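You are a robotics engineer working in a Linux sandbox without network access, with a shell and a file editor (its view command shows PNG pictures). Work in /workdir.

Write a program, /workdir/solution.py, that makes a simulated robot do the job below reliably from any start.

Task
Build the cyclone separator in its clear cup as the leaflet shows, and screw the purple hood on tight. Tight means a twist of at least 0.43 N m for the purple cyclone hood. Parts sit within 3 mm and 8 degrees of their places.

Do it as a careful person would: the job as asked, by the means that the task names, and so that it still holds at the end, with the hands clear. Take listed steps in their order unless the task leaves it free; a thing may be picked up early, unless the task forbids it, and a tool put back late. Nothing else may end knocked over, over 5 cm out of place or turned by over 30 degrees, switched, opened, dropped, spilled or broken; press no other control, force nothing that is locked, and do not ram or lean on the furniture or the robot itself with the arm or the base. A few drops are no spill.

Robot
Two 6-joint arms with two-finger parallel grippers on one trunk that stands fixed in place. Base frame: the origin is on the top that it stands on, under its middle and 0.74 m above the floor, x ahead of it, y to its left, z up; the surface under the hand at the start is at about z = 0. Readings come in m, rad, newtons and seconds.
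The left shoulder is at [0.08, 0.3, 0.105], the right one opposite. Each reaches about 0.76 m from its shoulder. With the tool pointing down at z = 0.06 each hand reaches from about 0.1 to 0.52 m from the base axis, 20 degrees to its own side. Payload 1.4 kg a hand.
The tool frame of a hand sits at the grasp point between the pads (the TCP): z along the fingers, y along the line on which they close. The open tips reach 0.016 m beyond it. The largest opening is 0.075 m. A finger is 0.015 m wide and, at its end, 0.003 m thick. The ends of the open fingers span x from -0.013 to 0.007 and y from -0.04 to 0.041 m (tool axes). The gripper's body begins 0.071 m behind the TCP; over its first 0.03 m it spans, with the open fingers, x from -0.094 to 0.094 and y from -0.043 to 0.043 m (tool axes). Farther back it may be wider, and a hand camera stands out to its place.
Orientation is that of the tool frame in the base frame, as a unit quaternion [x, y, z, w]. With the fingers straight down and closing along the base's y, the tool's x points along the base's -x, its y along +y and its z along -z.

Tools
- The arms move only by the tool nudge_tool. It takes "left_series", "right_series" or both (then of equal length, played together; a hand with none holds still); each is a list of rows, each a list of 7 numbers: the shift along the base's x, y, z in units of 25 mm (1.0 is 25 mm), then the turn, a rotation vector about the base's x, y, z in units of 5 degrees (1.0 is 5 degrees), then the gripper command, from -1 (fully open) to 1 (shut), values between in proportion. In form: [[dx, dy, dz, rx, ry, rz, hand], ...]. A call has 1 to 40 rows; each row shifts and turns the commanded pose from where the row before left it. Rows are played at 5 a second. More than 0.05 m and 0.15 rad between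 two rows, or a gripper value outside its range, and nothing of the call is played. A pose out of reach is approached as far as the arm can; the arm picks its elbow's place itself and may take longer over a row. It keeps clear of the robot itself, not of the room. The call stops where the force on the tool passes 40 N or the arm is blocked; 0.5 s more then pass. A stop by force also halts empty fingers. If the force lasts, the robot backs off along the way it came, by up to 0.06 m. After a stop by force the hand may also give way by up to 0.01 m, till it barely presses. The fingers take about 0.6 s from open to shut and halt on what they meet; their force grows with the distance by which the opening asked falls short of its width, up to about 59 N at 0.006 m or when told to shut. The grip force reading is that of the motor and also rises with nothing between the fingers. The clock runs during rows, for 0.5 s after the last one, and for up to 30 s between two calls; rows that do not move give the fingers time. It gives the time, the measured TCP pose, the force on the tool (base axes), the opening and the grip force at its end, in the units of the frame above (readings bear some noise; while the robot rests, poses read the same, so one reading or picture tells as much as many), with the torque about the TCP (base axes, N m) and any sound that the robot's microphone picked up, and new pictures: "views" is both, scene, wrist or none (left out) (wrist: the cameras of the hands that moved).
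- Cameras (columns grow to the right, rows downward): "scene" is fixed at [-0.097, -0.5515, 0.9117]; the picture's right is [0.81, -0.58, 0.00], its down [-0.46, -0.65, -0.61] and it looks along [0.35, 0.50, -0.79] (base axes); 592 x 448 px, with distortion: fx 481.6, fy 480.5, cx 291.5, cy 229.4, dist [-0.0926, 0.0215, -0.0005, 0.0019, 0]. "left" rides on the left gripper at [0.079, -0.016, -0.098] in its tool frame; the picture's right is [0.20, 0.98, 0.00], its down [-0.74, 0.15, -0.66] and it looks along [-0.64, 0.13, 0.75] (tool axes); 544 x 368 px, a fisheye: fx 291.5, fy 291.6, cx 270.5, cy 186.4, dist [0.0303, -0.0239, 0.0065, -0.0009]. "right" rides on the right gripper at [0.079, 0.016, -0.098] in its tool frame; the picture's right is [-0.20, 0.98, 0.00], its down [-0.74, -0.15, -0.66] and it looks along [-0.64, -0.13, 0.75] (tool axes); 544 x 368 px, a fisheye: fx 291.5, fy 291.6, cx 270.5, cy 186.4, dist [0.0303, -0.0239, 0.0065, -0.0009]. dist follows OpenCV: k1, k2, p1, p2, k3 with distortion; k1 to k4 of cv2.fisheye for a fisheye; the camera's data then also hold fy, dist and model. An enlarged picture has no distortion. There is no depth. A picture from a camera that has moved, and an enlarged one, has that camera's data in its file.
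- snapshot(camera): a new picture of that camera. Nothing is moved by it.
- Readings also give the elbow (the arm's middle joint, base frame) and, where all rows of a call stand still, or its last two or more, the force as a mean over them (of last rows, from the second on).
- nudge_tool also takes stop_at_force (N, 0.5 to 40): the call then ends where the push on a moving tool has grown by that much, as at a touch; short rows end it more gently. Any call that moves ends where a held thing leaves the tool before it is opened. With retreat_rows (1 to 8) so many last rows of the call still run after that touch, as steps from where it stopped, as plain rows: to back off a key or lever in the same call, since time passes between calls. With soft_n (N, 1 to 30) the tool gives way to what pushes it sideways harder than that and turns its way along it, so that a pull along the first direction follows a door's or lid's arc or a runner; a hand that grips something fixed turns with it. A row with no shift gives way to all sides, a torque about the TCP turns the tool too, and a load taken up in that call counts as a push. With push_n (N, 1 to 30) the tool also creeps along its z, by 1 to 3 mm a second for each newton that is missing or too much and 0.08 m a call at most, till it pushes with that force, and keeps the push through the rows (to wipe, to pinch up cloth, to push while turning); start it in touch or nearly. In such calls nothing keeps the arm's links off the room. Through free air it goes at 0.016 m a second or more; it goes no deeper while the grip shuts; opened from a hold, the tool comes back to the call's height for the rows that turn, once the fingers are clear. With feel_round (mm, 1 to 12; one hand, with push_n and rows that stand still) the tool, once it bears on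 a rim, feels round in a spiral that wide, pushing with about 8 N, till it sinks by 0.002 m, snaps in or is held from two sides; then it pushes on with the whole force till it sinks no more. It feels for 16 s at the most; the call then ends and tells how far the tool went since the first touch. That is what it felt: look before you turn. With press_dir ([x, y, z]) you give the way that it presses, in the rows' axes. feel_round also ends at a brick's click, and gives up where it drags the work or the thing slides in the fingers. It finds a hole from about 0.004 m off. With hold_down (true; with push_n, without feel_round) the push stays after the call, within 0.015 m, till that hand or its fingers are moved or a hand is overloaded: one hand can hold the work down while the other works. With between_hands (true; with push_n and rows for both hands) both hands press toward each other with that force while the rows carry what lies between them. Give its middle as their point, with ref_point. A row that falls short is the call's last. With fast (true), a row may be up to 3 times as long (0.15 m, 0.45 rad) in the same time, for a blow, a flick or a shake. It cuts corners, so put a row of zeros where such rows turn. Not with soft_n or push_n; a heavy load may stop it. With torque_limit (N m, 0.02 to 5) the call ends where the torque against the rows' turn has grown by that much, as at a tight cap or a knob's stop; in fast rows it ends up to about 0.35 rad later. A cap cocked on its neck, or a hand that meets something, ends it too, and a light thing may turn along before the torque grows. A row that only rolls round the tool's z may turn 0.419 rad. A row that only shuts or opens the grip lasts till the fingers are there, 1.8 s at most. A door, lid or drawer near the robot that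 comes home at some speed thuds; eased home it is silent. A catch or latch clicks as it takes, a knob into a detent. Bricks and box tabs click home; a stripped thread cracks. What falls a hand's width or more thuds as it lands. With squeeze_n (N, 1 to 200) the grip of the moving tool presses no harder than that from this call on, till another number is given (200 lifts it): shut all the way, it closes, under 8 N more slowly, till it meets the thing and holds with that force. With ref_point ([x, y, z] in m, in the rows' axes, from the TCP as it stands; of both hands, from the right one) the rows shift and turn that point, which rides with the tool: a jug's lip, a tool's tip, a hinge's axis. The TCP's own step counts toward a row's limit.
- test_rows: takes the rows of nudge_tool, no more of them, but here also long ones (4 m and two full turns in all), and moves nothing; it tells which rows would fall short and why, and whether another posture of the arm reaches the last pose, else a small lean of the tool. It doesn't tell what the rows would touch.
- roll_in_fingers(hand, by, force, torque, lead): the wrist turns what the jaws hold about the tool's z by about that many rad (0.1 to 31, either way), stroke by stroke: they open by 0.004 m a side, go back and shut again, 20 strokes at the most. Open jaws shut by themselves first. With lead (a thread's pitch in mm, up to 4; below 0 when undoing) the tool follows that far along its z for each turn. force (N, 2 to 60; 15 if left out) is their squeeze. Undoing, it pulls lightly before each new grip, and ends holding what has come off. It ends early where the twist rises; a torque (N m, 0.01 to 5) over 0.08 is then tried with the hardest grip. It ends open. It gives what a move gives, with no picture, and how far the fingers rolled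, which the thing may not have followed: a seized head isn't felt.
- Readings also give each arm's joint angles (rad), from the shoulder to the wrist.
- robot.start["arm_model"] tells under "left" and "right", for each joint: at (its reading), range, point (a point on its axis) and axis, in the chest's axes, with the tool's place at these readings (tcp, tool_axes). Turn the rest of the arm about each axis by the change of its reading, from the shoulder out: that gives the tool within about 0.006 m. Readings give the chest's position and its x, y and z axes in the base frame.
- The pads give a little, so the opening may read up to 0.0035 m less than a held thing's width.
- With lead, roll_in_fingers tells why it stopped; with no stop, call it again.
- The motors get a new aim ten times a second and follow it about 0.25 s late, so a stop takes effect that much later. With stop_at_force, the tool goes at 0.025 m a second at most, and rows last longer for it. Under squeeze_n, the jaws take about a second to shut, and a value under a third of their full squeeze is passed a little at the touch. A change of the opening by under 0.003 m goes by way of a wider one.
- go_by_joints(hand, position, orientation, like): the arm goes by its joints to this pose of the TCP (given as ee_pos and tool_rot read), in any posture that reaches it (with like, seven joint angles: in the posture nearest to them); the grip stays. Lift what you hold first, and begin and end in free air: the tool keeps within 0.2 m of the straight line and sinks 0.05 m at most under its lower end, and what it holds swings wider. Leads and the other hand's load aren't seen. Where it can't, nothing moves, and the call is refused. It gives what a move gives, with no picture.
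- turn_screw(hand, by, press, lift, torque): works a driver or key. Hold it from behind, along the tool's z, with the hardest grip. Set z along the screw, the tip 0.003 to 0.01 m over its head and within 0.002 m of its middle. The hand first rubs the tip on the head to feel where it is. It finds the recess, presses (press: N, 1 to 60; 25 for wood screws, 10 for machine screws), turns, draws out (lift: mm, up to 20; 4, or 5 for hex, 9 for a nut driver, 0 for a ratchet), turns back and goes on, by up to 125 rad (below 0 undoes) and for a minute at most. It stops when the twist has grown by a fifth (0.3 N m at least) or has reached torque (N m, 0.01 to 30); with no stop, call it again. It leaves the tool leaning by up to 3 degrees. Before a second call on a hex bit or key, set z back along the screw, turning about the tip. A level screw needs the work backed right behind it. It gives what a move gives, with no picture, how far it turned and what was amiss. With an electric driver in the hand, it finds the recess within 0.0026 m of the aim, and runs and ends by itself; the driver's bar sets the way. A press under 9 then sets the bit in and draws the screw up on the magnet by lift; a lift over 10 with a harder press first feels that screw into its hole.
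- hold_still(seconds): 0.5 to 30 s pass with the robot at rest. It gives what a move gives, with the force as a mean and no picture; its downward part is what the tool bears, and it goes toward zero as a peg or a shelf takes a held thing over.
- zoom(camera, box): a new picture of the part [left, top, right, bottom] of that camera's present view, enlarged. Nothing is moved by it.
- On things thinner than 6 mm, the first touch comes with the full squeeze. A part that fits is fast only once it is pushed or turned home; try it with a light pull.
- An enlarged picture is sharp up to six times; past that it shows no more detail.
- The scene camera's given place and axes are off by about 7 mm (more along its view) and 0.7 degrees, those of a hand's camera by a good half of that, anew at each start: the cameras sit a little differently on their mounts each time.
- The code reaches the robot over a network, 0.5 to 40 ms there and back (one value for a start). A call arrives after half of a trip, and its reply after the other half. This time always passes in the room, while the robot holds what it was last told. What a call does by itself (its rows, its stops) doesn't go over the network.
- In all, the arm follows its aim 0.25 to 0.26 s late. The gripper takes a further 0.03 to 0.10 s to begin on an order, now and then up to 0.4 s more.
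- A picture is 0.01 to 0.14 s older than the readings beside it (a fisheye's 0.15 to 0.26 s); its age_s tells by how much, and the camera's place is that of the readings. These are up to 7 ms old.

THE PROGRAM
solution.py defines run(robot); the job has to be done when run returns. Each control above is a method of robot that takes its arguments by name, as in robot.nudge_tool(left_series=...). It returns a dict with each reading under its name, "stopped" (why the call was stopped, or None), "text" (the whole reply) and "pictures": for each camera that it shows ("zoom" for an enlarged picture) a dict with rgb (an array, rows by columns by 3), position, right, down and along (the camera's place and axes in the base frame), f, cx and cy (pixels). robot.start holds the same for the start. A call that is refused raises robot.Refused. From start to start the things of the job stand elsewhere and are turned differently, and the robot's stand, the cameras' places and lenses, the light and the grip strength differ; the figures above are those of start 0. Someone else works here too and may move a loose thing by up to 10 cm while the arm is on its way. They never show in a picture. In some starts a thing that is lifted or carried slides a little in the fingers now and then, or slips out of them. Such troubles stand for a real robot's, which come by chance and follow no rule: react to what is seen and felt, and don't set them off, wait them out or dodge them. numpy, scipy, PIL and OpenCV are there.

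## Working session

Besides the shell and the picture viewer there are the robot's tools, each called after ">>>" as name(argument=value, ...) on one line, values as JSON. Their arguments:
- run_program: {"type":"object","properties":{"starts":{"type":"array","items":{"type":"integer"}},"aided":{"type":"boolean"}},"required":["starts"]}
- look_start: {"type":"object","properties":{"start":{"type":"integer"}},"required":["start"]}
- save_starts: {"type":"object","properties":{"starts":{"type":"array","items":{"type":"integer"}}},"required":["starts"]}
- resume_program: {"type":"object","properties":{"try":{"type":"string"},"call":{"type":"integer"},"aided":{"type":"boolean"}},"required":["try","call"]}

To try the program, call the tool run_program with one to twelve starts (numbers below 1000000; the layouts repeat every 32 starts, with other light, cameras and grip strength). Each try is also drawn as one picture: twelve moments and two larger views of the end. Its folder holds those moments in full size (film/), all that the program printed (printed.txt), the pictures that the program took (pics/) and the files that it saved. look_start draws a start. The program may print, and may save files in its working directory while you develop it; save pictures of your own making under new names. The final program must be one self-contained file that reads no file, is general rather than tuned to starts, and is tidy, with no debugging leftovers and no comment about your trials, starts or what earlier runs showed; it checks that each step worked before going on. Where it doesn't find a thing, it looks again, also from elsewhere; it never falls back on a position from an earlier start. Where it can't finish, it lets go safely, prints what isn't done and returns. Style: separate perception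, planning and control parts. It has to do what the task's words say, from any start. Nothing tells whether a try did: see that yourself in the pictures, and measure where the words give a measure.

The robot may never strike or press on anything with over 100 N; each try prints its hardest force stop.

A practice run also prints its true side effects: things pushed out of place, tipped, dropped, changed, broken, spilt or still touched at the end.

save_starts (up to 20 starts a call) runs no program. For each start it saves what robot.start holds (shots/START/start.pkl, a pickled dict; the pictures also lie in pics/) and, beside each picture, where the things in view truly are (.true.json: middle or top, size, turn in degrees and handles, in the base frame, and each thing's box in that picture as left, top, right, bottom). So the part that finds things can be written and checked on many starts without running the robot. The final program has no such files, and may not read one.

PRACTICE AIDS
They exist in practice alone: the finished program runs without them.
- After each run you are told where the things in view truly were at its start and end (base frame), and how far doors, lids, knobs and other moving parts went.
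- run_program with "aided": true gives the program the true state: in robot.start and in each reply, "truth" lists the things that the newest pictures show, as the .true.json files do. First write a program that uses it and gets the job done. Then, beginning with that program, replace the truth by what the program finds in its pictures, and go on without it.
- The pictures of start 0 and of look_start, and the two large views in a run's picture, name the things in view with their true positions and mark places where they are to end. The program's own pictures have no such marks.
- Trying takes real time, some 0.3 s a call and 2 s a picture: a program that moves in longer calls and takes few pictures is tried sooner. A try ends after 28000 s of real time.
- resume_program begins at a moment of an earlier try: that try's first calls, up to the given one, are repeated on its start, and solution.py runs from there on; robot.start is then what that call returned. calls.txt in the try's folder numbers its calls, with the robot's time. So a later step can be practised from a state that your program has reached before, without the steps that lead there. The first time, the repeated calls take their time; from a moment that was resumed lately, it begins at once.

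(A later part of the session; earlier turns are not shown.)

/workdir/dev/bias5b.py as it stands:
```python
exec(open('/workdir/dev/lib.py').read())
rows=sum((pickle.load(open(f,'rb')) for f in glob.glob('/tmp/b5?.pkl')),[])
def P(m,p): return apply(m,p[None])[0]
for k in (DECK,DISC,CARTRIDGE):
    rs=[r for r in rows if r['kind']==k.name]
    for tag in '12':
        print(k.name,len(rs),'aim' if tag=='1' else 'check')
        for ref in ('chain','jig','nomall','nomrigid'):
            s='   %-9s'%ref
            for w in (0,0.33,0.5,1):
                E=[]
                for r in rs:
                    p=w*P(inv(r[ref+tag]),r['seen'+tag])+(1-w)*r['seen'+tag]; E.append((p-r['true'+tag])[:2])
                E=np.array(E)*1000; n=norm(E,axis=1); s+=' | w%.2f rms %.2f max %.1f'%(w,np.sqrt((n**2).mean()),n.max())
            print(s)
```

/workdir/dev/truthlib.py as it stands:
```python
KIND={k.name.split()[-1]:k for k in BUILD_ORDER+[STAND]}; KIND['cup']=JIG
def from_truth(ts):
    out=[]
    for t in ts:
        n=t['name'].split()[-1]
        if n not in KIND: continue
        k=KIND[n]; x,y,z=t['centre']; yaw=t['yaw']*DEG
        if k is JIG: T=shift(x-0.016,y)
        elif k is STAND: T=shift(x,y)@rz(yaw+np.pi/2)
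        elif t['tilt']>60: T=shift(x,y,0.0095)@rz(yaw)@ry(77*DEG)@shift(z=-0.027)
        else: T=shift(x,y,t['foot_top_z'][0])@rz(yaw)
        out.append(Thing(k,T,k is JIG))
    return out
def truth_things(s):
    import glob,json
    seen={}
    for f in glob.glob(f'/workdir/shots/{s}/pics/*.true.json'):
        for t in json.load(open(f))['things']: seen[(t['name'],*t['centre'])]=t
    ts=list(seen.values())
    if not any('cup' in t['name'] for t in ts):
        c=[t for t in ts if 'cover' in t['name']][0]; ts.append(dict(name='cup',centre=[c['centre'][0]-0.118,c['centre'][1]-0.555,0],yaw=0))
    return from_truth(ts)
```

```bash
cd /workdir && cat dev/lib.py; echo ----; cat dev/wrap.py; echo ----; ls /tmp/b5*.pkl; cat build.sh
```

```text
import sys,json,glob,pickle,time,os
for f in sorted(glob.glob('/workdir/src/[a-g]*.py')): exec(compile(open(f).read(),f,'exec'))
np.set_printoptions(precision=3,suppress=True,linewidth=170)
exec(open('/workdir/dev/truthlib.py').read())
def draw(view,things,others=(),scale=1.5,col=(0,255,0),im=None,mask=True):
    if im is None:
        im=view.picture['rgb'].copy()
        if mask: im[view.covered>0]=im[view.covered>0]*0.7+np.array([70,0,0])
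        im=cv2.resize(im,None,fx=scale,fy=scale,interpolation=cv2.INTER_CUBIC)
    if things:
        for u,v in Outline(view,things,others).pixels: cv2.circle(im,(int(((u+.5)*scale-.5)*16),int(((v+.5)*scale-.5)*16)),10,col,-1,cv2.LINE_AA,4)
    return im
def tile(ims,cols,path='/tmp/m.png',scale=1):
    ims=[cv2.resize(i,None,fx=scale,fy=scale,interpolation=cv2.INTER_AREA) for i in ims] if scale!=1 else ims
    h=max(i.shape[0] for i in ims); w=max(i.shape[1] for i in ims); M=np.zeros((h*((len(ims)+cols-1)//cols),w*cols,3),np.uint8)
    for k,i in enumerate(ims): M[k//cols*h:k//cols*h+i.shape[0],k%cols*w:k%cols*w+i.shape[1]]=i
    cv2.imwrite(path,M[...,::-1])
def label(im,t): im=im.copy(); cv2.putText(im,t,(5,18),0,0.55,(0,0,0),3); cv2.putText(im,t,(5,18),0,0.55,(255,255,0),1); return im
def nominal(h):
    s=SIDE[h]; return frame([[0.2028*s,0.9792,0],[-0.7385,0.153*s,-0.657],[-0.643,0.1333*s,0.754]],(0.079,-0.016*s,-0.098))
def q6(r,h): return np.array(r[h+'_joint angles'])[[0,1,3,4,5,6]]
def mmdeg(v): return np.round(np.asarray(v)*np.repeat([1000,1/DEG],3),1)
import io
KINDS={k.name:k for k in list(globals().values()) if isinstance(k,Kind)}
def _loadall(name):
    out=[]
    if not os.path.exists(name): return out
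    with open(name,'rb') as f:
        while True:
            try: out.append(pickle.load(f))
            except EOFError: return out
class Run:
    def __init__(s,n):
        n=str(n).split('.')+['*']; s.dir=sorted(glob.glob('/workdir/runs/%03d_start%s'%(int(n[0]),n[1])))[-1]; s.views=_loadall(s.dir+'/views.pkl'); s.log=_loadall(s.dir+'/log.pkl'); s.cache={}
        s.jig=next((e['jig'] for e in s.log if e['jig'] is not None),None); s.true_jig=s.log[-1]['true_jig'] if s.log else None
    @property
    def moves(s): return _loadall(s.dir+'/moves.pkl')
    def view(s,n,pose=None,tint=None):
        m=s.views[n]; v=View(dict(m['meta'],rgb=cv2.imread(s.dir+'/dbg/%03d.png'%n)[...,::-1].copy()),m['pose'] if pose is None else np.array(pose),[])
        v.covered=cv2.imread(s.dir+'/dbg/%03dc.png'%n,0); v.table_tint=None if tint is None else np.array(tint); v.num=n; v.info=m; return v
    def un(s,blob):
        things={}
        class U(pickle.Unpickler):
            def persistent_load(u,p):
                if p[0]=='kind': return KINDS[p[1]]
                if p[0]=='view': return s.view(*p[1:])
                if p[0]=='thing': return things.setdefault(str(p),Thing(KINDS[p[1]],np.array(p[2]),p[3]))
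                if p[0]=='fit': return Fit(np.array(p[1]),np.array(p[2]),p[3],p[4],np.array(p[5]))
        return U(io.BytesIO(blob)).load()
    def call(s,n): e=s.log[n]; return e['name'],s.un(e['args']),s.un(e['result'])
    def truth(s,vnum):
        "true things of a view, in the program's world"
        W=s.jig@inv(s.true_jig); return [t.at(W@t.pose) for t in from_truth(s.views[vnum]['truth'])]
    def picture(s,n,scale=1,again=False):
        name,a,r=s.call(n)
        if again: r=globals()[name](*a)
        v=a[0][-1] if isinstance(a[0],list) else a[0]
        if name=='measure_camera': v.pose=r[0]; return label(draw(v,[a[1]],scale=scale),'#%d %.2f'%(n,r[1].support))
        if name=='measure_assembly': return label(draw(v,[t.at(r.motion@t.pose) for t in a[1]],a[2],scale=scale),'#%d %.2f'%(n,r.support))
        im=draw(v,[a[1]],a[2],scale=scale,col=(255,0,0))
        if name=='has_left': return label(im,'#%d %s'%(n,r))
        return label(draw(v,[a[1].at(r.pose)],a[2],scale=scale,im=im),'#%d %s %.2f'%(n,name[8:],r.support))
----


# ============================ development logging ============================
import sys,pickle,io,os,time,traceback,builtins
class DEV:
    log=[]; views=[]; truth=[]; job=None; t0=time.time(); notes=[]; moves=[]
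def note(*a):
    s='%6.1f '%(DEV.job.arms['left'].link.readings['clock'] if DEV.job else 0)+' '.join(str(x) for x in a)
    with open('notes.txt','a') as f: f.write(s+'\n')
def print(*a):
    if sys.exc_info()[0] and not issubclass(sys.exc_info()[0],Trouble): note('TRACE',traceback.format_exc()[-1500:])
    note('PRINT',*a); builtins.print(*a)
class _P(pickle.Pickler):
    def persistent_id(s,o):
        if isinstance(o,Kind): return ('kind',o.name)
        if isinstance(o,View) and hasattr(o,'num'): return ('view',o.num,o.pose.tolist(),None if o.table_tint is None else list(o.table_tint))
        if isinstance(o,Thing): return ('thing',o.kind.name,o.pose.tolist(),o.fixed)
        if isinstance(o,Fit): return ('fit',o.pose.tolist(),o.motion.tolist(),float(o.support),o.count,o.information.tolist())
def _dump(o):
    b=io.BytesIO(); _P(b).dump(o); return b.getvalue()
def _append(name,o):
    with open(name,'ab') as f: pickle.dump(o,f)
def _r(v,k=1): return '['+' '.join('%.*f'%(k,x) for x in np.ravel(v))+']'
def _true_pose(t):
    n=t['name'].split()[-1]; k=KIND.get(n)
    if k is None or 'centre' not in t: return None
    return k,np.array(t['centre']),t
def _vs_truth(thing):
    j=DEV.job.bench.jig
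    if j is None or DEV.true_jig is None: return ''
    W=DEV.true_jig@inv(j.pose); m=apply(W,thing.middle[None])[0]
    c=[x for x in map(_true_pose,DEV.truth) if x and x[0] is thing.kind]
    if not c: return 'no truth'
    k,p,t=min(c,key=lambda x:norm(x[1]-m))
    s='err%s tilt %.1f/%s'%(_r((m-p)*1000),tilt(thing.pose)/DEG,t['tilt'])
    if k.period: s+=' yaw %.1f'%(wrap(heading(W@thing.pose)-t['yaw']*DEG-(np.pi/2 if k is STAND else 0),k.period)/DEG)
    return s+' true%s'%_r(p*1000,0)
DEV.true_jig=None
KIND={k.name.split()[-1]:k for k in BUILD_ORDER+[STAND]}
_call=Link.call
def _logged_call(self,control,**a):
    r=_call(self,control,**a)
    if r.get('truth'):
        DEV.truth=r['truth']
        for t in r['truth']:
            if t['name'].endswith('cup') and DEV.true_jig is None: DEV.true_jig=shift(t['centre'][0]-0.016,t['centre'][1])
    if control=='test_rows' and 'every row is in reach' not in r['text']: note('  test_rows:',r['text'][:260].replace('\n',' '))
    if control=='nudge_tool':
        extra=[l for l in r['text'].split('\n') if not l.startswith(('left','right','chest','clock','truth','head'))]
        if extra: note('  >>',str(extra)[:300])
    return r
Link.call=_logged_call
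_view=Eyes.view
def _logged_view(self,camera,picture):
    v=_view(self,camera,picture); v.num=len(DEV.views); DEV.views.append(None)
    os.makedirs('dbg',exist_ok=True); cv2.imwrite('dbg/%03d.png'%v.num,picture['rgb'][...,::-1],[cv2.IMWRITE_PNG_COMPRESSION,1]); cv2.imwrite('dbg/%03dc.png'%v.num,v.covered)
    _append('views.pkl',dict(num=v.num,camera=camera,meta={k:x for k,x in picture.items() if k!='rgb'},truth=DEV.truth,pose=v.pose,clock=self.link.readings['clock'],
        arms={h:dict(joints=a.joints,readout=a.readout,trend=a.trend,errors=a.model.errors,mount=a.model.nominal_mount,width=a.width,force=a.read('ft_force')) for h,a in self.arms.items()}))
    return v
Eyes.view=_logged_view
def _wrap(name):
    f=globals()[name]
    def g(*a):
        blob=_dump(a); t=time.process_time(); r=f(*a); t=time.process_time()-t
        n=len(DEV.log); DEV.log.append(None); j=DEV.job.bench.jig
        _append('log.pkl',dict(n=n,name=name,args=blob,result=_dump(r),jig=None if j is None else j.pose,true_jig=DEV.true_jig))
        vs=a[0] if isinstance(a[0],list) else [a[0]]; tag='#%d %s v%s %.1fs'%(n,name,vs[-1].num if vs else None,t)
        if name=='find': note(tag,a[1].name,len(r),'of',a[2],'least %.2f'%a[5],*[_r(x.middle*1000,0)+(_vs_truth(x) if DEV.job.bench.lost else '') for x in r])
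        elif name=='find_fallen': note(tag,a[1].name,'near',_r(a[2]*1000,0),'->',r and _vs_truth(r))
        elif name=='find_moved':
            if r: note(tag,a[1].kind.name,'MOVED by %.0f'%(apart(r,a[1])*1000),_vs_truth(r))
        elif name=='has_left':
            if r: note(tag,a[1].kind.name,'LEFT')
        elif name=='measure_camera': note(tag,'reach %.1f sup %.2f n %d'%(a[2],r[1].support,r[1].count),_r(mmdeg(gap(r[0],a[0].pose))))
        elif name=='measure_tcp': note(tag,None if r is None else _r((r-place(inv(a[1])))*1000))
        elif name=='measure_assembly': note(tag,'sup %.2f n %d'%(r.support,r.count),'top moves',_r((a[1][-1].at(r.motion@a[1][-1].pose).middle-a[1][-1].middle)*1000),_r(mmdeg(gap(r.motion,np.eye(4)))[3:]))
        else: note(tag,a[1].kind.name.split()[-1],'sup %.2f n %d'%(r.support,r.count),'moved',_r(mmdeg(gap(r.pose,a[1].pose))),_vs_truth(a[1].at(r.pose)))
        return r
    globals()[name]=g
def mmdeg(v): return np.asarray(v)*np.repeat([1000,1/DEG],3)
for _n in 'find find_moved find_fallen has_left measure_camera measure_tcp measure_assembly measure_loose measure_held measure_seated'.split(): _wrap(_n)
_follow=Arm.follow
def _logged_follow(self,corners,speed,touching=False):
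    q0,a0,t0,l0=self.readout,self.aim,self.trend.copy(),self.lags.copy()
    try: _follow(self,corners,speed,touching)
    finally:
        T=self.model.tool(np.array(corners[-1]))
        _append('moves.pkl',dict(arm=self.name,q0=q0,aim0=a0,trend0=t0,lags=l0,corners=np.array(corners),speed=speed,touching=touching,q=self.readout,aim=self.aim,trend=self.trend,load=self.load.thing.kind.name if self.load else None))
        note('   %s v%.2f%s at'%(self.name[0],speed,'T' if touching else ''),_r(place(self.tool)*1000,0),'err',_r(mmdeg(gap(self.tool,T))),'F',_r(self.read('ft_force'),0),'Mz %.2f'%self.read('moment')[2],'w %.1f'%(self.width*1000))
Arm.follow=_logged_follow
def _trace(cls,name,after=None):
    f=getattr(cls,name)
    def g(self,*a):
        t=time.time(); r=f(self,*a); note('== %s %.0fs real %.0f'%(name,time.time()-t,time.time()-DEV.t0),after(self,a,r) if after else ''); return r
    setattr(cls,name,g)
def _move(s,a,m):
    q=s.spaces[m.hand].model.solve(m.tool)
    return 'MOVE %s %s cost %.1f pitch %.0f skew %.0f final %s'%(m.thing.kind.name.upper(),m.hand,m.cost,np.degrees(np.arctan2(-m.grip[2,0],-m.grip[2,2])),np.degrees(np.arcsin(m.grip[2,1])),m.spot.final)+_r(q/DEG,0)+' to'+_r(place(m.spot.pose)*1000,0)
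_trace(MovePlanner,'first_move',_move)
_trace(Scout,'inspect',lambda s,a,r:'None' if r is None else 'fixed %s off %s '%(r.fixed,_r((r.middle-a[1].at(a[2].pose).middle)*1000))+_vs_truth(r))
_trace(Scout,'look_at',lambda s,a,r:r[0].name+' camera '+_r(place(r[0].model.camera(r[0].joints))*1000,0))
_trace(Screwing,'tighten',lambda s,a,r:'turned %.0f last %.2f base %.2f'%(s.turned/DEG,s.moments[-1],np.median(s.moments[:12])))
_trace(Scout,'calibrate',lambda s,a,r:_r(a[0].model.errors/np.r_[[DEG]*6,[MM]*3,[DEG]*3,[MM]*3,[DEG]*3])+' resid '+' '.join('%.1f'%(norm(apply(a[0].model.camera(q)@inv(c),s.bench.jig.middle[None])[0]-s.bench.jig.middle)*1000) for q,c,_ in a[0].calibration.sightings))
def _surveyed(s,a,r):
    seen={}
    for v in _load('views.pkl'):
        for t in v['truth']: seen[(t['name'],*t['centre'])]=t
    DEV.truth=list(seen.values())
    return 'base '+_r(place(s.bench.robot_base)*1000)+(' true offset '+_r(mmdeg(gap(s.bench.jig.pose,DEV.true_jig))) if DEV.true_jig is not None else '')+''.join('\n         %s %s'%(t.kind.name.split()[-1],_vs_truth(t)) for t in s.bench.things[1:])
def _load(name):
    out=[]
    with open(name,'rb') as f:
        while True:
            try: out.append(pickle.load(f))
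            except EOFError: return out
_trace(Scout,'survey',_surveyed)
_trace(Scout,'clear_view',lambda s,a,r:str([int(np.abs(parkings(x.side)-x.parking).sum(1).argmin()) for x in s.arms.values()])+' hidden %.2f'%r.mean())
_trace(Job,'lower',lambda s,a,r:str(r)+' z %.1f'%((place(a[0].held.pose)[2]-place(a[2])[2])*1000))
_init=Job.__init__
def _job_init(self,robot): _init(self,robot); DEV.job=self
Job.__init__=_job_init
_run=run
def run(robot):
    try: _run(robot)
    except Exception: print(traceback.format_exc()[-1200:])
    note('END real %.0f'%(time.time()-DEV.t0)); builtins.print('end; to do:',len(DEV.job.bench.to_do),'tight',DEV.job.tight,'real %.0f'%(time.time()-DEV.t0))
import resource
_run2=run
def run(robot):
    _run2(robot); note('END maxrss MB',resource.getrusage(resource.RUSAGE_SELF).ru_maxrss//1024,'cpu %.0f'%time.process_time())
----
/tmp/b5a.pkl
/tmp/b5b.pkl
#!/bin/bash
cd /workdir; cat src/[a-g]*.py > solution.py
if [ "$1" != final ]; then cat dev/wrap.py >> solution.py; [ -n "$2" ] && cat "$2" >> solution.py; fi
python3 -m py_compile solution.py && wc -l solution.py
```

```bash
cd /workdir && cat src/b_shapes.py | sed -n 1,400p
```

```text
# =============================================================================
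# Geometry: the things (sizes in millimetres, z up from each thing's foot)
# =============================================================================

SMOOTH = 0


def circle(radius, count, z=0.0):
    angle = np.arange(count) * 2 * np.pi / count
    return np.c_[radius * np.cos(angle), radius * np.sin(angle), np.full(count, z)]


def dabs(*rings):
    """Points on level circles (r, z) that show a thing's colour from any side."""
    return np.vstack([circle(r, 8, z) for r, z in rings]) * MM


def six(radius, size, z):
    return [(x, y, z, size) for x, y, _ in circle(radius, 6)]


def box_edges(box):
    corners = list(itertools.product(*box))
    return [(a, b) for a, b in itertools.combinations(corners, 2)
            if np.count_nonzero(np.subtract(a, b)) == 1 and b[2] == box[2][1]]


def outside(*beyond):
    """Distance to a block, from how far a point lies beyond each pair of its faces."""
    return (np.sqrt(sum(np.maximum(b, 0) ** 2 for b in beyond))
            + np.minimum(np.max(beyond, 0), 0))


class Shape:
    """A turned profile and boxes, with the edges that a camera sees on them.

    profile: (r, z) points up the outside and down the inside; a third value
    marks one without a visible crease. holes, rings: level circles (x, y, z, r),
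    those of holes going right through. For collision checks only: bands (inner r,
    outer r, low z, high z) that enclose the profile, and blocks (further boxes).
    """

    def __init__(self, profile=(), holes=(), rings=(), boxes=(), lines=(), bands=(), blocks=()):
        def metres(values, *shape):
            return np.array(values, float).reshape(-1, *shape) * MM

        creases = [(0, 0, p[1], p[0]) for p in profile if p[0] and len(p) == 2]
        self.profile = metres([p[:2] for p in profile], 2)
        self.holes = metres(holes, 4)
        self.rings = metres([*rings, *holes, *creases], 4)
        self.bends = [self.profile[i - 1:i + 2] for i in range(1, len(profile) - 1)
                      if len(profile[i]) == 3]
        self.boxes = metres(boxes, 3, 2)
        self.lines = metres([*lines, *(e for box in boxes for e in box_edges(box))], 2, 3)
        self.bands = metres(bands, 4)
        self.blocks = metres([*boxes, *blocks], 3, 2)
        self.hull = np.vstack(
            [circle(r * part, int(r * part / 0.002) + 1, z) for _, r, low, high in self.bands
             for part, z in ((1, low), (0.7, low), (0.35, low), (1, high))]
            + [list(itertools.product(*box)) for box in self.blocks])
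        self.middle = (self.hull.min(0) + self.hull.max(0)) / 2
        self.size = norm(self.hull - self.middle, axis=1).max()
        self.radius = self.bands[:, 1].max(initial=0)

    def distance(self, points):
        x, y, z = points.T
        r = np.hypot(x, y)
        return np.min(
            [outside(np.maximum(r - outer, inner - r if inner else -1),
                     np.maximum(low - z, z - high)) for inner, outer, low, high in self.bands]
            + [outside(*np.maximum(box[:, 0] - points, points - box[:, 1]).T)
               for box in self.blocks], 0)

    def outline(self, eye):
        """The straight sides of the profile as seen from the eye."""
        sides = []
        for (r0, z0), (r1, z1) in zip(self.profile, self.profile[1:]):
            if z1 - z0 > 0.0035:
                cosine = (r0 + (r1 - r0) * (eye[2] - z0) / (z1 - z0)) / (norm(eye[:2]) + 1e-9)
                if abs(cosine) < 0.95:
                    for angle in np.arctan2(eye[1], eye[0]) + np.arccos(cosine) * np.r_[1, -1]:
                        c, s = np.cos(angle), np.sin(angle)
                        sides.append(np.array([[r0 * c, r0 * s, z0], [r1 * c, r1 * s, z1]]))
        return sides

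    def edges(self, eye, step):
        """Points along all edges, and the edges' directions there."""
        points, directions = [], []
        for x, y, z, r in self.rings:
            unit = circle(1, max(10, int(2 * np.pi * r / step)))
            points.append(unit * r + (x, y, z))
            directions.append(np.cross((0, 0, 1), unit))
        for bend in self.bends:
            (r, z), (dr, dz) = bend[1], np.diff(bend, axis=0).T
            unit = circle(1, max(10, int(2 * np.pi * r / step)))
            facing = np.outer(unit @ eye - r, dz) - (eye[2] - z) * dr
            unit = unit[facing.prod(1) < 0]
            points.append(unit * r + (0, 0, z))
            directions.append(np.cross((0, 0, 1), unit))
        for a, b in [*self.lines, *self.outline(eye)]:
            count = max(1, int(norm(b - a) / step))
            points.append(a + (b - a) * (np.arange(count)[:, None] + 0.5) / count)
            directions.append(np.tile((b - a) / norm(b - a), (count, 1)))
        return np.vstack(points), np.vstack(directions)

    def hides(self, points, eye):
        """Which points this shape hides from the eye."""
        rays = eye - points
        far = norm(rays, axis=1)
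        rays = rays / far[:, None]
        rays[np.abs(rays) < 1e-9] = 1e-9
        hidden = np.zeros(len(points), bool)
        skin = 0.05 * MM

        def between(t):
            return (t > 0.4 * MM) & (t < far)

        for (r0, z0), (r1, z1) in zip(self.profile, self.profile[1:]):
            if z0 == z1:
                t = (z0 - points[:, 2]) / rays[:, 2]
                hit = points[:, :2] + t[:, None] * rays[:, :2]
                r = norm(hit, axis=1)
                solid = (norm(hit[:, None] - self.holes[:, :2], axis=2) > self.holes[:, 3]).all(1)
                hidden |= between(t) & solid & ((r - r0) * (r - r1) <= 0)
                continue
            slope = (r1 - r0) / (z1 - z0)
            r = r0 + slope * (points[:, 2] - z0) - skin * np.sign(z1 - z0)
            a = (rays[:, :2] ** 2).sum(1) - (slope * rays[:, 2]) ** 2
            b = (points[:, :2] * rays[:, :2]).sum(1) - r * slope * rays[:, 2]
            square = b * b - a * ((points[:, :2] ** 2).sum(1) - r * r)
            for root in np.sqrt(np.maximum(square, 0)) * np.c_[[1, -1]]:
                t = (root - b) / a
                z = points[:, 2] + t * rays[:, 2]
                hidden |= (square > 0) & between(t) & ((z - z0) * (z - z1) <= 0)
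        for box in self.boxes:
            t = (box.T[:, None] + skin * np.r_[1, -1][:, None, None] - points) / rays
            enter, leave = t.min(0).max(1), t.max(0).min(1)
            hidden |= (leave > np.maximum(enter, 0.4 * MM)) & (enter < far)
        return hidden


@dataclass(frozen=True, eq=False)
class Kind:
    """A kind of thing; for a part also how it is gripped and where it goes (mm)."""
    name: str
    shape: Shape
    colour: str = ""
    dabs: np.ndarray = None
    period: float = 0.0     # the turn after which it looks the same; 0 if round
    tips: float = 0.0       # height of the fingertips on it
    width: float = 0.0      # what the fingers read when they hold it
    slack: float = 3.5      # by how much that reading may differ
    aside: float = 0.0      # distance of a pinched wall from its axis
    squeeze: float = 200.0  # newtons
    seat: float = 0.0       # height of its foot when it is built in
    entry: float = 0.0      # height of its foot when it first has to fit closely
    clear: float = 0.0      # height of its foot for passing over the assembly
    floats: bool = False    # whether it stays where it is put, as its seat does not centre it
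    leeway: tuple = (3, 3)  # how far off and askew (degrees) it may appear in its seat
    lying: tuple = ()       # tilt (degrees) and height of its foot when on its side


TUBE = Kind(
    "grey dust tube",
    Shape([(20.1, 0, SMOOTH), (25.5, 0), (25.5, 43.2), (23, 43.2, SMOOTH), (23, 65.7),
           (22, 67, SMOOTH), (20.1, 67), (20.1, 0, SMOOTH)], bands=[(0, 25.5, 0, 67)]),
    "grey", dabs((17, 14), (17, 32), (17, 52)),
    tips=49, width=47.5, slack=6, seat=14, entry=34, clear=104, lying=(90, 25.5))
SKIRT = Kind(
    "orange dust skirt",
    Shape([(50, 0), (50, 3), (27, 15.5), (27, 28), (23.6, 28), (23.6, 13), (50, 0, SMOOTH)],
          bands=[(0, 50, 0, 6), (0, 44, 6, 13), (0, 30, 13, 28)]),
    "orange", dabs((44, 6), (34, 12)),
    tips=18, width=52.7, seat=45, entry=89, clear=104)
SHROUD = Kind(
    "mesh shroud",
    Shape([(46, 0), (48.6, 0), (48.6, 24, SMOOTH), (55.2, 24), (57, 30, SMOOTH), (60.5, 30),
           (60.5, 32), (56, 32, SMOOTH), (56, 50), (54.4, 50), (53, 33.2, SMOOTH), (46, 33.2),
           (46, 0, SMOOTH)], bands=[(46, 49, 0, 24), (46, 60.5, 24, 33), (53, 56, 33, 50)]),
    "black", dabs((48, 14), (56, 30), (55, 42)),
    tips=37, width=3, slack=2.1, aside=54.5, seat=59, entry=89, clear=104)
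DECK = Kind(
    "white cone deck",
    Shape([(0, 0), (52, 0), (52, 6), (7.9, 6), (7.9, 19.4), (0, 19.4)], holes=six(35, 10, 6),
          rings=six(35, 10, 0), bands=[(0, 52, 0, 6), (0, 8, 6, 20)]),
    "white", dabs((48, 6), (18, 6)),
    period=60 * DEG, tips=9, width=14.5, seat=92, entry=109, clear=124, floats=True)
CONE = Kind(
    "yellow cyclone cone",
    Shape([(0, 0), (4.4, 0), (9.5, 24, SMOOTH), (9.5, 30, SMOOTH), (12, 30), (12, 54), (9.1, 54),
           (9.1, 27, SMOOTH), (0, 27)], bands=[(0, 9.5, 0, 30), (0, 12, 30, 54)]),
    "yellow", dabs((3, 16), (6, 31), (6, 43), (10, 52)),
    tips=42, width=22.3, squeeze=15, seat=68, entry=98, clear=138, floats=True, leeway=(4, 6),
    lying=(76, 4.3))
DISC = Kind(
    "blue vortex disc",
    Shape([(0, 9), (50, 9), (50, 12.3), (10.9, 12.3), (10.9, 32.5), (8.4, 36), (0, 36)],
          holes=six(35.2, 3.9, 12.5), bands=[(0, 50, 0, 13), (0, 11, 13, 36)]),
    "blue", dabs((44, 13), (22, 13)),
    period=60 * DEG, tips=19, width=20.4, seat=113, entry=122, clear=138, floats=True,
    leeway=(2, 3))
CARTRIDGE = Kind(
    "small pleated cartridge",
    Shape([(11.5, 0, SMOOTH), (27, 0), (27, 3.7), (27, 26.6), (27, 30), (12.6, 30),
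           (11.5, 29, SMOOTH), (11.5, 0, SMOOTH)], bands=[(0, 27, 0, 30)]),
    "charcoal", dabs((20, 8), (20, 26)),
    tips=12, width=52.9, seat=126, entry=149, clear=164, floats=True, leeway=(1.9, 3),
    lying=(90, 27))
HOOD = Kind(
    "purple cyclone hood",
    Shape([(0, 0), (65, 0), (65, 12.2), (65, 51, SMOOTH), (63, 55.3, SMOOTH), (34.2, 81.8, SMOOTH),
           (20.4, 81.8), (20.4, 106), (15.8, 106), (15.8, 81.8, SMOOTH), (0, 81.8)],
          bands=[(0, 65, 0, 58), (0, 58, 58, 70), (0, 45, 70, 82), (0, 21, 82, 106)]),
    "purple", dabs((52, 25), (48, 55)),
    tips=85, width=40.1, seat=85.5, entry=109, clear=174, leeway=(5, 3))
BUILD_ORDER = [TUBE, SKIRT, SHROUD, DECK] + 6 * [CONE] + [DISC, CARTRIDGE, HOOD]
HOLE_CIRCLE = 35 * MM
THREAD_LEAD = 4.3 * MM / (2 * np.pi)

JIG = Kind(
    "jig with the clear cup",
    Shape([(0, 10.2), (61, 10.2), (61, 21.2), (0, 21.2)],
          rings=[(x, y, 9.7, 3.9) for x in (-68, 92) for y in (-68, 68)]
          + [(0, 0, 89, 61), (0, 0, 89.6, 58)],
          boxes=[((-78, 102), (-78, 78), (0, 8.6))] + [(x, y, (8.6, 25)) for x, y in (
              ((-73.5, -61.8), (-13.8, 13.8)), ((-13.8, 13.8), (61.8, 73.5)),
              ((-13.8, 13.8), (-73.5, -61.8)), ((61.5, 90), (9.8, 21.4)),
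              ((61.5, 90), (-21.4, -9.8)))],
          bands=[(58, 61, 9, 89), (0, 58, 9, 21)],
          blocks=[((61, 93), (-9, 9), (9, 80)), ((93, 102), (-13, 13), (9, 25))]),
    "wood", np.c_[tuple(grid((-66, -45, 45, 66), (-66, -52, 52, 66), [9]))] * MM, period=2 * np.pi)
STAND_HOLES = [(x, y, 40, 10) for x in (-25, 25) for y in (-50, 0, 50)]
STAND = Kind("cone stand", Shape(rings=STAND_HOLES, boxes=[((-50, 50), (-75, 75), (0, 40))]),
             "wood", dabs((42, 15), (42, 38), (8, 40)), period=np.pi)
MAST = Kind("camera mast", Shape(bands=[(0, 52, 0, 45), (0, 35, 45, 90), (0, 15, 90, 200)]))
MAST_COVERS = [np.array(balls) * MM for balls in (
    [(0, 0, 25, 52)], [(0, 0, 60, 28), (-160, 0, 540, 28)], [(-110, 0, 650, 95)])]
ARM_FOOT = Kind("foot of an arm", Shape(blocks=[((-38, 38), (-100, 100), (0, 20))],
                                        bands=[(0, 48, 0, 140)]))
LEAFLET_ZONE = Kind("zone of the leaflet, behind the jig", Shape(
    blocks=[((247 + z * 0.566, 460), (-212, 212), (z, z + 22)) for z in range(0, 265, 22)]))
NEIGHBOUR_ZONES = Kind("neighbouring workplaces, beside the jig", Shape(
    blocks=[(x, sorted((side * y, side * 1200)), (0, top)) for side in (-1, 1)
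            for x, y, top in (((-200, 500), 465, 65), ((170, 500), 620, 280))]))

FINGER_ROWS = [(12.5, 2.5, (2, -6)), (6, 3, (1.5, -6, -14)), (-2, 3.5, (1, -10, -23)),
               (-13, 4.5, (0, -12, -24, -36)), (-28, 8, (-3, -22, -41, -60)),
               (-48, 13, (-10, -33, -56, -79))]
FINGER_EDGES = [((4.8, 40.8, 13.7), (4.3, 45.7, -12.3)), ((4.3, 45.7, -12.3), (3.2, 62.1, -48.9)),
                ((4.7, 37.7, 14.1), (-6.5, 37.1, 12.0)), ((-6.5, 37.1, 12.0), (-56.9, 41.4, -27.2))]
OPEN_FINGERS = Kind("open fingers", Shape(
    lines=np.vstack([FINGER_EDGES, np.multiply(FINGER_EDGES, (1, -1, 1))]),
    blocks=[((-57, 5), (-62, 62), (-49, 15))]))
PAD = np.array([-2, 0, 10]) * MM


def finger_balls(opening):
    """Balls (x, y, z, r) in the tool frame that fill the two fingers."""
    return np.array([(x, side * (opening / MM / 2 + r), z, r) for side in (-1, 1)
                     for z, r, places in FINGER_ROWS for x in places]) * MM


def hand_balls(side):
    """Balls in the tool frame that fill the gripper's body (12) and its camera (3)."""
    rails = [(x, y, -76, 18) for x in (-12, -44, -78) for y in (-42, 0, 42)]
    motor = [(-44, 0, z, 36) for z in (-110, -140, -170)]
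    camera = [(15, -8 * side, -120, 16), (50, -12 * side, -120, 16), (87, -18 * side, -107, 27)]
    return np.array(rails + motor + camera) * MM


def along_z(radius, start, end, x=0.0):
    return np.array([(x, 0, z, radius) for z in np.linspace(start, end, 7)]) * MM


LINK_BALLS = [along_z(40, 45, 264), along_z(42, 0, 252, -12),
              np.array([(0, 0, 0, 42), (0, 0, 40, 40), (0, 0, 74, 40), (-48, 0, 74, 36)]) * MM]


def moved_balls(pose, balls):
    centres = apply(pose, balls[:, :3])
    return np.concatenate([centres, np.broadcast_to(balls[:, 3:], centres[..., :1].shape)], -1)


def arm_balls(model, joints):
    """Balls in the base frame that fill a whole arm, but for its fingers."""
    parts = zip(model.links(joints), LINK_BALLS + [hand_balls(model.side)])
    return np.concatenate([moved_balls(pose, balls) for pose, balls in parts], -2)


def body_room(side, joints, opening):
    """About how far the hand is from where the robot halts it, to keep it off its own body."""
    upper, *_, tool = link_poses(side, joints)
    balls = np.vstack([finger_balls(opening), hand_balls(side)[:12],
                       np.array([77, -19 * side, -128, 22]) * MM])
    guards = [(upper @ shift(z=0.128), (0, 0, 136), 45.5),      # boxes: half sizes and margin
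              (shift(*BASE * (1, side, 0)), (17, 89, 42), 21.5),
              (shift(0.002), (0, 0, 62), 44.5),
              (shift(0.029) @ ry(-18.4 * DEG), (0, 0, 650), 18)]
    found = []
    for pose, half, margin in guards:
        beyond = np.abs(apply(inv(pose) @ tool, balls[:, :3])) - np.multiply(half, MM)
        found.append(outside(*np.moveaxis(beyond, -1, 0)) - balls[:, 3] - margin * MM)
    return np.min(found, (0, -1))


def arm_covers(model, joints, opening, margin):
    """Groups of balls whose hulls cover an arm in a picture; the last is its camera."""
    *links, tool = model.links(joints)
    groups = [moved_balls(pose, balls) for pose, balls in zip(links, LINK_BALLS)]
    groups.append(moved_balls(model.base @ shift(*model.foot), along_z(48, 20, 100)))
    for finger in np.split(finger_balls(opening), 2):
        groups += [moved_balls(tool, part) for part in (finger[:12], finger[8:])]
    groups += np.split(moved_balls(tool, hand_balls(model.side)), [12])
    return [balls + (0, 0, 0, margin) for balls in groups]


@dataclass(eq=False)
class Thing:
    kind: Kind
    pose: np.ndarray
    fixed: bool = False

    @property
    def middle(self):
        return apply(self.pose, self.kind.shape.middle[None])[0]

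    @property
    def hull(self):
        return apply(self.pose, self.kind.shape.hull)

    @property
    def dabs(self):
        return apply(self.pose, self.kind.dabs)

    def distance(self, points):
        return self.kind.shape.distance(apply(inv(self.pose), points))

    def at(self, pose):
        return Thing(self.kind, pose, self.fixed)
```

```bash
cd /workdir && cat dev/stack.py; python3 dev/final2.py 42; python3 dev/stack.py 42; python3 dev/bias5b.py
```

```text
"""true offsets (mm) of cup and stack after each inspection"""
exec(open('/workdir/dev/lib.py').read())
for d in [d for n in sys.argv[1:] for d in sorted(glob.glob('/workdir/runs/%03d_start*'%int(n)))]:
    name='%d.%s'%(int(d.split('/')[-1][:3]),d.split('start')[-1]); R=Run(name); s=name
    for i,e in enumerate(R.log):
        if e['name']!='measure_seated': continue
        _,a,r=R.call(i); k=a[1].kind
        if k not in (DECK,DISC,CARTRIDGE,HOOD): continue
        T={t['name'].split()[-1]:(np.array(t['centre'][:2])-place(R.true_jig)[:2])*1000 for t in R.views[a[0].num]['truth']}
        s+=' | %s:'%k.name.split()[-1][:4]+' '.join('%s(%d,%d)'%(n[:2],*np.round(T[n])) for n in ('shroud','deck','disc','cartridge') if n in T and norm(T[n])<9)
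    print(s)
tube        n 12 mean [0.33 0.5 ] rms 0.91 top [1.  1.  1.  1.  1.4] tilt max 0.0 
skirt       n 12 mean [0.42 0.42] rms 1.08 top [1.  1.  1.  1.4 1.4] tilt max 0.0 
shroud      n 12 mean [0.42 0.08] rms 0.91 top [1.  1.  1.  1.4 1.4] tilt max 0.0 
deck        n 12 mean [0.67 0.17] rms 1.15 top [1.  1.  1.4 1.4 2.2] tilt max 0.0 yaw sd 0.9 max 2
cone        n 72 mean [0.4  0.14] rms 1.17 top [2.2 2.2 2.3 2.3 2.5] tilt max 0.0 
disc        n 12 mean [0.33 0.08] rms 0.96 top [1.  1.  1.  1.  1.4] tilt max 0.0 yaw sd 0.4 max 1
cartridge   n 12 mean [0.75 0.17] rms 1.50 top [1.4 2.  2.  2.2 2.2] tilt max 0.0 
worst cone  n 12 mean [0.8  0.25] rms 1.70 top [1.8 2.2 2.3 2.3 2.5] tilt max 0.0 
42.288 | deck:sh(0,0) de(1,0) | disc:sh(1,-1) de(1,-1) di(0,-1) | cart:sh(1,-1) de(1,-1) di(1,0) ca(1,0) | hood:sh(1,0) de(2,-1) di(1,0) ca(2,0)
42.291 | deck:sh(0,0) de(1,-1) | disc:sh(0,-1) de(-1,0) di(0,0) | cart:sh(0,-1) de(-1,0) di(0,0) ca(0,0) | hood:sh(0,-1) de(0,0) di(0,-1) ca(0,0)
42.293 | deck:sh(0,0) de(-1,0) | disc:sh(0,0) de(0,0) di(-1,0) | cart:sh(0,0) de(0,0) di(-1,-1) ca(-1,-1) | hood:sh(0,0) de(1,0) di(-1,0) ca(0,-1)
42.295 | deck:sh(0,0) de(0,0) | disc:sh(0,0) de(1,0) di(0,0) | cart:sh(0,0) de(1,0) di(-1,0) ca(-1,0) | hood:sh(0,0) de(1,0) di(0,0) ca(-1,0)
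42.297 | deck:sh(1,0) de(1,0) | disc:sh(1,0) de(0,-1) di(1,0) | cart:sh(1,0) de(0,0) di(0,1) ca(1,0) | hood:sh(1,1) de(1,0) di(0,1) ca(1,1)
42.299 | deck:sh(0,0) de(-1,1) | disc:sh(1,0) de(1,0) di(1,1) | cart:sh(1,0) de(1,0) di(1,1) ca(1,1) | hood:sh(1,0) de(1,0) di(1,0) ca(1,0)
42.300 | deck:sh(0,-1) de(1,-1) | disc:sh(0,0) de(0,1) di(0,1) | cart:sh(0,0) de(0,1) di(0,1) ca(0,0) | hood:sh(0,0) de(0,1) di(0,1) ca(0,1)
42.302 | deck:sh(1,0) de(1,1) | disc:sh(-1,0) de(-1,0) di(0,1) | cart:sh(-1,0) de(-1,0) di(0,0) ca(0,0) | hood:sh(-1,1) de(-1,1) di(0,1) ca(0,1)
42.304 | deck:sh(1,0) de(1,-1) | disc:sh(0,0) de(0,1) di(1,0) | cart:sh(0,0) de(0,1) di(0,0) ca(0,-1) | hood:sh(1,0) de(1,0) di(1,-1) ca(1,-2)
42.307 | deck:sh(0,0) de(0,-1) | disc:sh(0,0) de(-1,0) di(0,1) | cart:sh(0,0) de(-1,0) di(0,0) ca(0,0) | hood:sh(0,0) de(0,0) di(0,0) ca(1,1)
42.309 | deck:sh(0,0) de(0,1) | disc:sh(0,0) de(0,0) di(0,0) | cart:sh(0,0) de(0,0) di(1,0) ca(1,1) | hood:sh(1,0) de(1,0) di(1,0) ca(2,1)
42.315 | deck:sh(0,0) de(0,0) | disc:sh(1,0) de(1,1) di(0,1) | cart:sh(1,0) de(1,1) di(1,0) ca(1,0) | hood:sh(1,0) de(1,1) di(1,0) ca(2,0)
white cone deck 42 aim
   chain     | w0.00 rms 0.87 max 1.8 | w0.33 rms 0.66 max 1.4 | w0.50 rms 0.58 max 1.2 | w1.00 rms 0.52 max 1.0
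   jig       | w0.00 rms 0.87 max 1.8 | w0.33 rms 0.74 max 1.4 | w0.50 rms 0.75 max 1.4 | w1.00 rms 1.06 max 1.9
   nomall    | w0.00 rms 0.87 max 1.8 | w0.33 rms 0.73 max 1.6 | w0.50 rms 0.71 max 1.5 | w1.00 rms 0.89 max 1.6
   nomrigid  | w0.00 rms 0.87 max 1.8 | w0.33 rms 0.73 max 1.6 | w0.50 rms 0.71 max 1.5 | w1.00 rms 0.89 max 1.6
white cone deck 42 check
   chain     | w0.00 rms 0.92 max 2.1 | w0.33 rms 0.73 max 1.5 | w0.50 rms 0.68 max 1.3 | w1.00 rms 0.73 max 1.7
   jig       | w0.00 rms 0.92 max 2.1 | w0.33 rms 0.75 max 1.6 | w0.50 rms 0.70 max 1.5 | w1.00 rms 0.75 max 1.6
   nomall    | w0.00 rms 0.92 max 2.1 | w0.33 rms 0.74 max 1.7 | w0.50 rms 0.67 max 1.5 | w1.00 rms 0.68 max 1.5
   nomrigid  | w0.00 rms 0.92 max 2.1 | w0.33 rms 0.74 max 1.7 | w0.50 rms 0.67 max 1.5 | w1.00 rms 0.68 max 1.5
blue vortex disc 41 aim
   chain     | w0.00 rms 0.80 max 1.6 | w0.33 rms 0.74 max 1.3 | w0.50 rms 0.81 max 1.4 | w1.00 rms 1.28 max 2.0
   jig       | w0.00 rms 0.80 max 1.6 | w0.33 rms 0.79 max 1.7 | w0.50 rms 0.84 max 1.9 | w1.00 rms 1.16 max 2.4
   nomall    | w0.00 rms 0.80 max 1.6 | w0.33 rms 0.72 max 1.4 | w0.50 rms 0.76 max 1.5 | w1.00 rms 1.13 max 2.0
   nomrigid  | w0.00 rms 0.80 max 1.6 | w0.33 rms 0.73 max 1.4 | w0.50 rms 0.77 max 1.5 | w1.00 rms 1.13 max 2.0
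blue vortex disc 41 check
   chain     | w0.00 rms 0.84 max 1.7 | w0.33 rms 0.78 max 1.5 | w0.50 rms 0.84 max 1.5 | w1.00 rms 1.24 max 2.0
   jig       | w0.00 rms 0.84 max 1.7 | w0.33 rms 0.72 max 1.5 | w0.50 rms 0.71 max 1.4 | w1.00 rms 0.86 max 1.8
   nomall    | w0.00 rms 0.84 max 1.7 | w0.33 rms 0.73 max 1.5 | w0.50 rms 0.75 max 1.4 | w1.00 rms 1.00 max 1.7
   nomrigid  | w0.00 rms 0.84 max 1.7 | w0.33 rms 0.74 max 1.5 | w0.50 rms 0.75 max 1.4 | w1.00 rms 1.00 max 1.8
small pleated cartridge 42 aim
   chain     | w0.00 rms 0.74 max 1.5 | w0.33 rms 0.59 max 1.2 | w0.50 rms 0.57 max 1.1 | w1.00 rms 0.74 max 1.5
   jig       | w0.00 rms 0.74 max 1.5 | w0.33 rms 0.82 max 1.5 | w0.50 rms 0.99 max 1.7 | w1.00 rms 1.68 max 3.5
   nomall    | w0.00 rms 0.74 max 1.5 | w0.33 rms 0.76 max 1.5 | w0.50 rms 0.90 max 1.9 | w1.00 rms 1.51 max 3.0
   nomrigid  | w0.00 rms 0.74 max 1.5 | w0.33 rms 0.65 max 1.4 | w0.50 rms 0.70 max 1.3 | w1.00 rms 1.10 max 2.2
small pleated cartridge 42 check
   chain     | w0.00 rms 0.77 max 1.8 | w0.33 rms 0.72 max 1.4 | w0.50 rms 0.78 max 1.7 | w1.00 rms 1.20 max 2.9
   jig       | w0.00 rms 0.77 max 1.8 | w0.33 rms 0.74 max 1.3 | w0.50 rms 0.82 max 1.5 | w1.00 rms 1.33 max 2.8
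   nomall    | w0.00 rms 0.77 max 1.8 | w0.33 rms 0.67 max 1.2 | w0.50 rms 0.72 max 1.5 | w1.00 rms 1.14 max 2.7
   nomrigid  | w0.00 rms 0.77 max 1.8 | w0.33 rms 0.63 max 1.2 | w0.50 rms 0.63 max 1.1 | w1.00 rms 0.93 max 1.6
```

```bash
cd /workdir && cat src/e_control.py
```

```text
# =============================================================================
# Control: one arm
# =============================================================================

FRICTION_LAG = np.array([0.3, 0.75, 0.5, 0.45, 0.3, 0.3]) * DEG
BACKLASH = np.array([0.175, 0, 0, 0, 0, 0]) * DEG
TRAVEL, CARRY, APPROACH, INSERT = 0.2, 0.15, 0.06, 0.03     # metres a second
ROW_UNITS = np.repeat([25 * MM, 5 * DEG], 3)
MOST_ROWS = 40
EACH = np.arange(6)


class Link:
    """The robot and its latest readings."""

    def __init__(self, robot):
        self.robot, self.readings = robot, dict(robot.start)

    def call(self, control, **arguments):
        try:
            reply = getattr(self.robot, control)(**arguments)
        except self.robot.Refused as refusal:
            raise Trouble(f"{control} was refused: {refusal}") from None
        self.readings.update(reply)
        return reply


class Arm:
    """Moves one arm through joint angles, making up for the lag of its soft joints."""

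    def __init__(self, link, name):
        self.link, self.name, self.side = link, name, SIDE[name]
        self.aim = self.readout
        self.trend = np.zeros(6, int)                       # the way each joint last turned
        self.lags = np.outer((0, 1, -1), FRICTION_LAG)      # one row for each trend
        self.opening, self.load = FULL_OPENING, None
        self.goal, self.setbacks = None, []                 # tool poses: at work, and failed at
        self.home, self.parking = self.readout, parkings(self.side)[0]
        camera = reported_pose(link.readings["pictures"][name])
        tool = shift(*self.read("ee_pos"))
        tool[:3, :3] = Rotation.from_quat(self.read("tool_rot")).as_matrix()
        self.calibration = Calibration(ArmModel(self.side, inv(tool) @ camera))

    def read(self, what):
        return np.array(self.link.readings[f"{self.name}_{what}"])

    @property
    def readout(self):
        return np.delete(self.read("joint angles"), 2)

    @property
    def joints(self):
        return self.readout - self.trend * BACKLASH

    @property
    def model(self):
        return self.calibration.model

    @property
    def tool(self):
        return self.model.tool(self.joints)

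    @property
    def width(self):
        return float(self.read("gripper_width"))

    @property
    def held(self):
        """The part in the fingers, where it now is."""
        return self.load.thing.at(self.tool @ self.load.pose)

    def series(self, aims):
        poses = forward(self.side, np.vstack([self.aim, aims]))
        fingers = np.full(len(aims), 1 - 2 * self.opening / FULL_OPENING)
        rows = np.c_[gap(poses[1:], poses[:-1]) / ROW_UNITS, fingers]
        return {f"{self.name}_series": rows.tolist()}

    def accepts(self, corners):
        """Whether the robot itself would let the arm move through these joint angles."""
        aims = self.aims_along(corners, TRAVEL)[0]
        aims = aims[::-(len(aims) // MOST_ROWS + 1)][::-1]
        return "every row is in reach" in self.link.call("test_rows", **self.series(aims))["text"]

    def corners_through(self, tools):
        """Joint angles along the straight lines between the tool poses."""
        corners = self.model.solve(np.vstack([line(a, b)[1:] for a, b in zip(tools, tools[1:])]))
        if joint_room(corners).min() < -0.01:
            raise OutOfReach(f"the {self.name} arm cannot reach that far")
        return corners

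    def play(self, aims, **options):
        aims = np.vstack([self.aim, aims])
        parts = (efforts(self.model, aims) / 0.044).astype(int) + 1
        aims = np.vstack([np.linspace(a, b, n + 1)[1:] for a, b, n in zip(aims, aims[1:], parts)])
        for first in range(0, len(aims), MOST_ROWS):
            batch = aims[first:first + MOST_ROWS]
            stopped = self.link.call("nudge_tool", **self.series(batch), **options)["stopped"]
            self.aim = self.readout if stopped else batch[-1]
            if stopped:
                raise Trouble(f"the {self.name} arm was stopped: {stopped}")

    def reset_aim(self):
        """Makes the robot's commanded pose the present one, from which rows then count."""
        aim = self.readout
        tool = forward(self.side, aim)
        self.link.call("go_by_joints", hand=self.name, position=place(tool).tolist(),
                       orientation=Rotation.from_matrix(tool[:3, :3]).as_quat().tolist(),
                       like=self.read("joint angles").tolist())
        self.aim = aim

    def aims_along(self, corners, speed):
        """Aims that run ahead of each joint that has to turn; the last trend; which ones turn."""
        reached, trend = self.joints, self.trend
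        aim = self.readout + np.clip(self.aim - self.readout, self.lags[-1], self.lags[1])
        aims, driven = [], np.zeros(6, bool)
        for joints in timed(self.model, np.vstack([reached, corners]), speed)[1:]:
            ahead = joints - reached
            turns = (np.abs(ahead) > 0.1 * DEG) | (driven & (ahead * trend > 0))
            trend = np.where(turns, np.sign(ahead), trend).astype(int)
            reached, driven = np.where(turns, joints, reached), driven | turns
            aim = np.where(turns, joints + trend * BACKLASH + self.lags[trend, EACH], aim)
            aims.append(aim)
        return aims, trend, driven

    def follow(self, corners, speed, touching=False):
        """Moves through the joint angles; in free air it checks the result and learns the lags."""
        aims, self.trend, driven = self.aims_along(corners, speed)
        self.play(aims + aims[-1:] * (speed > INSERT))
        if touching:
            return
        if efforts(self.model, np.array([self.joints, corners[-1]]))[0] > 0.024:
            self.reset_aim()
            raise Trouble(f"the {self.name} arm fell short")
        surprise = np.clip(self.aim - self.readout - self.lags[self.trend, EACH], -DEG, DEG)
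        self.lags[self.trend, EACH] += 0.5 * driven * surprise
        self.lags[-self.trend, EACH] += 0.2 * driven * surprise

    def straight(self, tools, speed, touching=False):
        """Moves the tool in straight lines through the poses."""
        self.follow(self.corners_through([self.tool, *tools]), speed, touching)

    def settle(self, tool, point, tolerance):
        """Corrects the tool till a point on it is within the tolerance, seen from above.

        The joints move in small jerks, so the tolerance grows from try to try.
        """
        for allowed in tolerance * 1.2 ** np.arange(7):
            if norm((apply(self.tool, point[None]) - apply(tool, point[None]))[0, :2]) < allowed:
                break
            self.straight([tool], INSERT)

    def set_fingers(self, opening, **options):
        self.opening = opening
        self.play([self.aim] * 3, **options)

    def holds(self, kind):
        return self.opening == 0 and abs(self.width / MM - kind.width) < kind.slack

    def grip(self, thing):
        self.set_fingers(0.0, squeeze_n=thing.kind.squeeze)
        if not self.holds(thing.kind):
            raise Trouble(f"the fingers closed to {self.width / MM:.0f} mm")
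        pose = inv(self.tool) @ thing.pose
        across = np.cross((0, 1, 0), pose[:3, 2])       # the pads turn its axis square to them
        squaring = np.r_[0, 0, 0, across / norm(across) * np.arcsin(pose[1, 2])]
        self.load = Load(thing, twist(squaring, PAD) @ pose)

    def let_go(self, opening):
        """Stops pressing, then opens the fingers."""
        self.play([self.readout])
        self.load = None
        self.set_fingers(opening)


# =============================================================================
# Control: the hands' ways over the bench
# =============================================================================

TALLEST_PART = 0.11


class Mover:
    """Brings one hand at a time from posture to posture, while the other is parked."""

    def __init__(self, arms, bench):
        self.arms, self.bench, self.active = arms, bench, None

    def space(self, arm, high=False):
        """What the arm has to avoid; high also keeps it above parts that are not known."""
        other, = (other for other in self.arms.values() if other is not arm)
        return Space(arm.model, self.bench.obstacles, arm_balls(other.model, other.parking),
                     TALLEST_PART if high else 0.0, arm.setbacks)

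    def spaces(self):
        return {name: self.space(arm) for name, arm in self.arms.items() if arm.calibration.done}

    def rise(self):
        """Lifts both hands from where they start, and parks them."""
        for arm in self.arms.values():
            up = shift(z=0.015) @ arm.tool
            leaning = shift(*place(up)[:2], 0.2) @ pointing(0, 25 * DEG)
            arm.follow(arm.model.solve(np.array([up, leaning])), CARRY, touching=True)
            arm.reset_aim()
            self.park(arm)

    def travel(self, arm, end, opening=None, then=None):
        """Moves the arm to the joint angles, provided that it can then go on to a tool pose."""
        if joint_room(end) < 0:
            raise OutOfReach(f"the {arm.name} arm cannot reach that far")
        if self.active not in (None, arm):
            self.park(self.active)
        if opening not in (None, arm.opening):
            arm.set_fingers(opening)
        width = max(arm.opening, arm.width)
        space = self.space(arm, high=bool(self.bench.missing()))
        if space.clearance(np.array([arm.joints, end]), width, arm.load).min() < TIGHT:
            space = self.space(arm)
        onward = [] if then is None else arm.corners_through([arm.model.tool(end), then])
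        for way in routes(space, arm.joints, end, width, arm.load):
            if arm.accepts([*way[1:], *onward]):
                self.active = arm
                arm.follow(way[1:], CARRY if arm.load else TRAVEL)
                return
        raise OutOfReach(f"no free way was found for the {arm.name} arm")

    def approach(self, arm, near, goal, opening=None):
        """Travels to a tool pose near the goal; if the arm cannot, it shuns that goal from now."""
        arm.goal = goal
        try:
            self.travel(arm, arm.model.solve(near), opening, then=goal)
        except OutOfReach:
            arm.setbacks += [goal, goal]
            return False
        return True

    def park(self, arm):
        if np.abs(arm.joints - arm.parking).max() > 3 * DEG:
            self.travel(arm, arm.parking)
        self.active = None

    def back_off(self, arm):
        """Draws the hand back along its fingers, or else upward, as far as it can."""
        tools = np.array([arm.tool @ BACK_OFF, shift(z=0.045) @ arm.tool, shift(z=0.02) @ arm.tool])
        for tool in tools[joint_room(arm.model.solve(tools)) > 0][:1]:
            arm.straight([tool], APPROACH)
```

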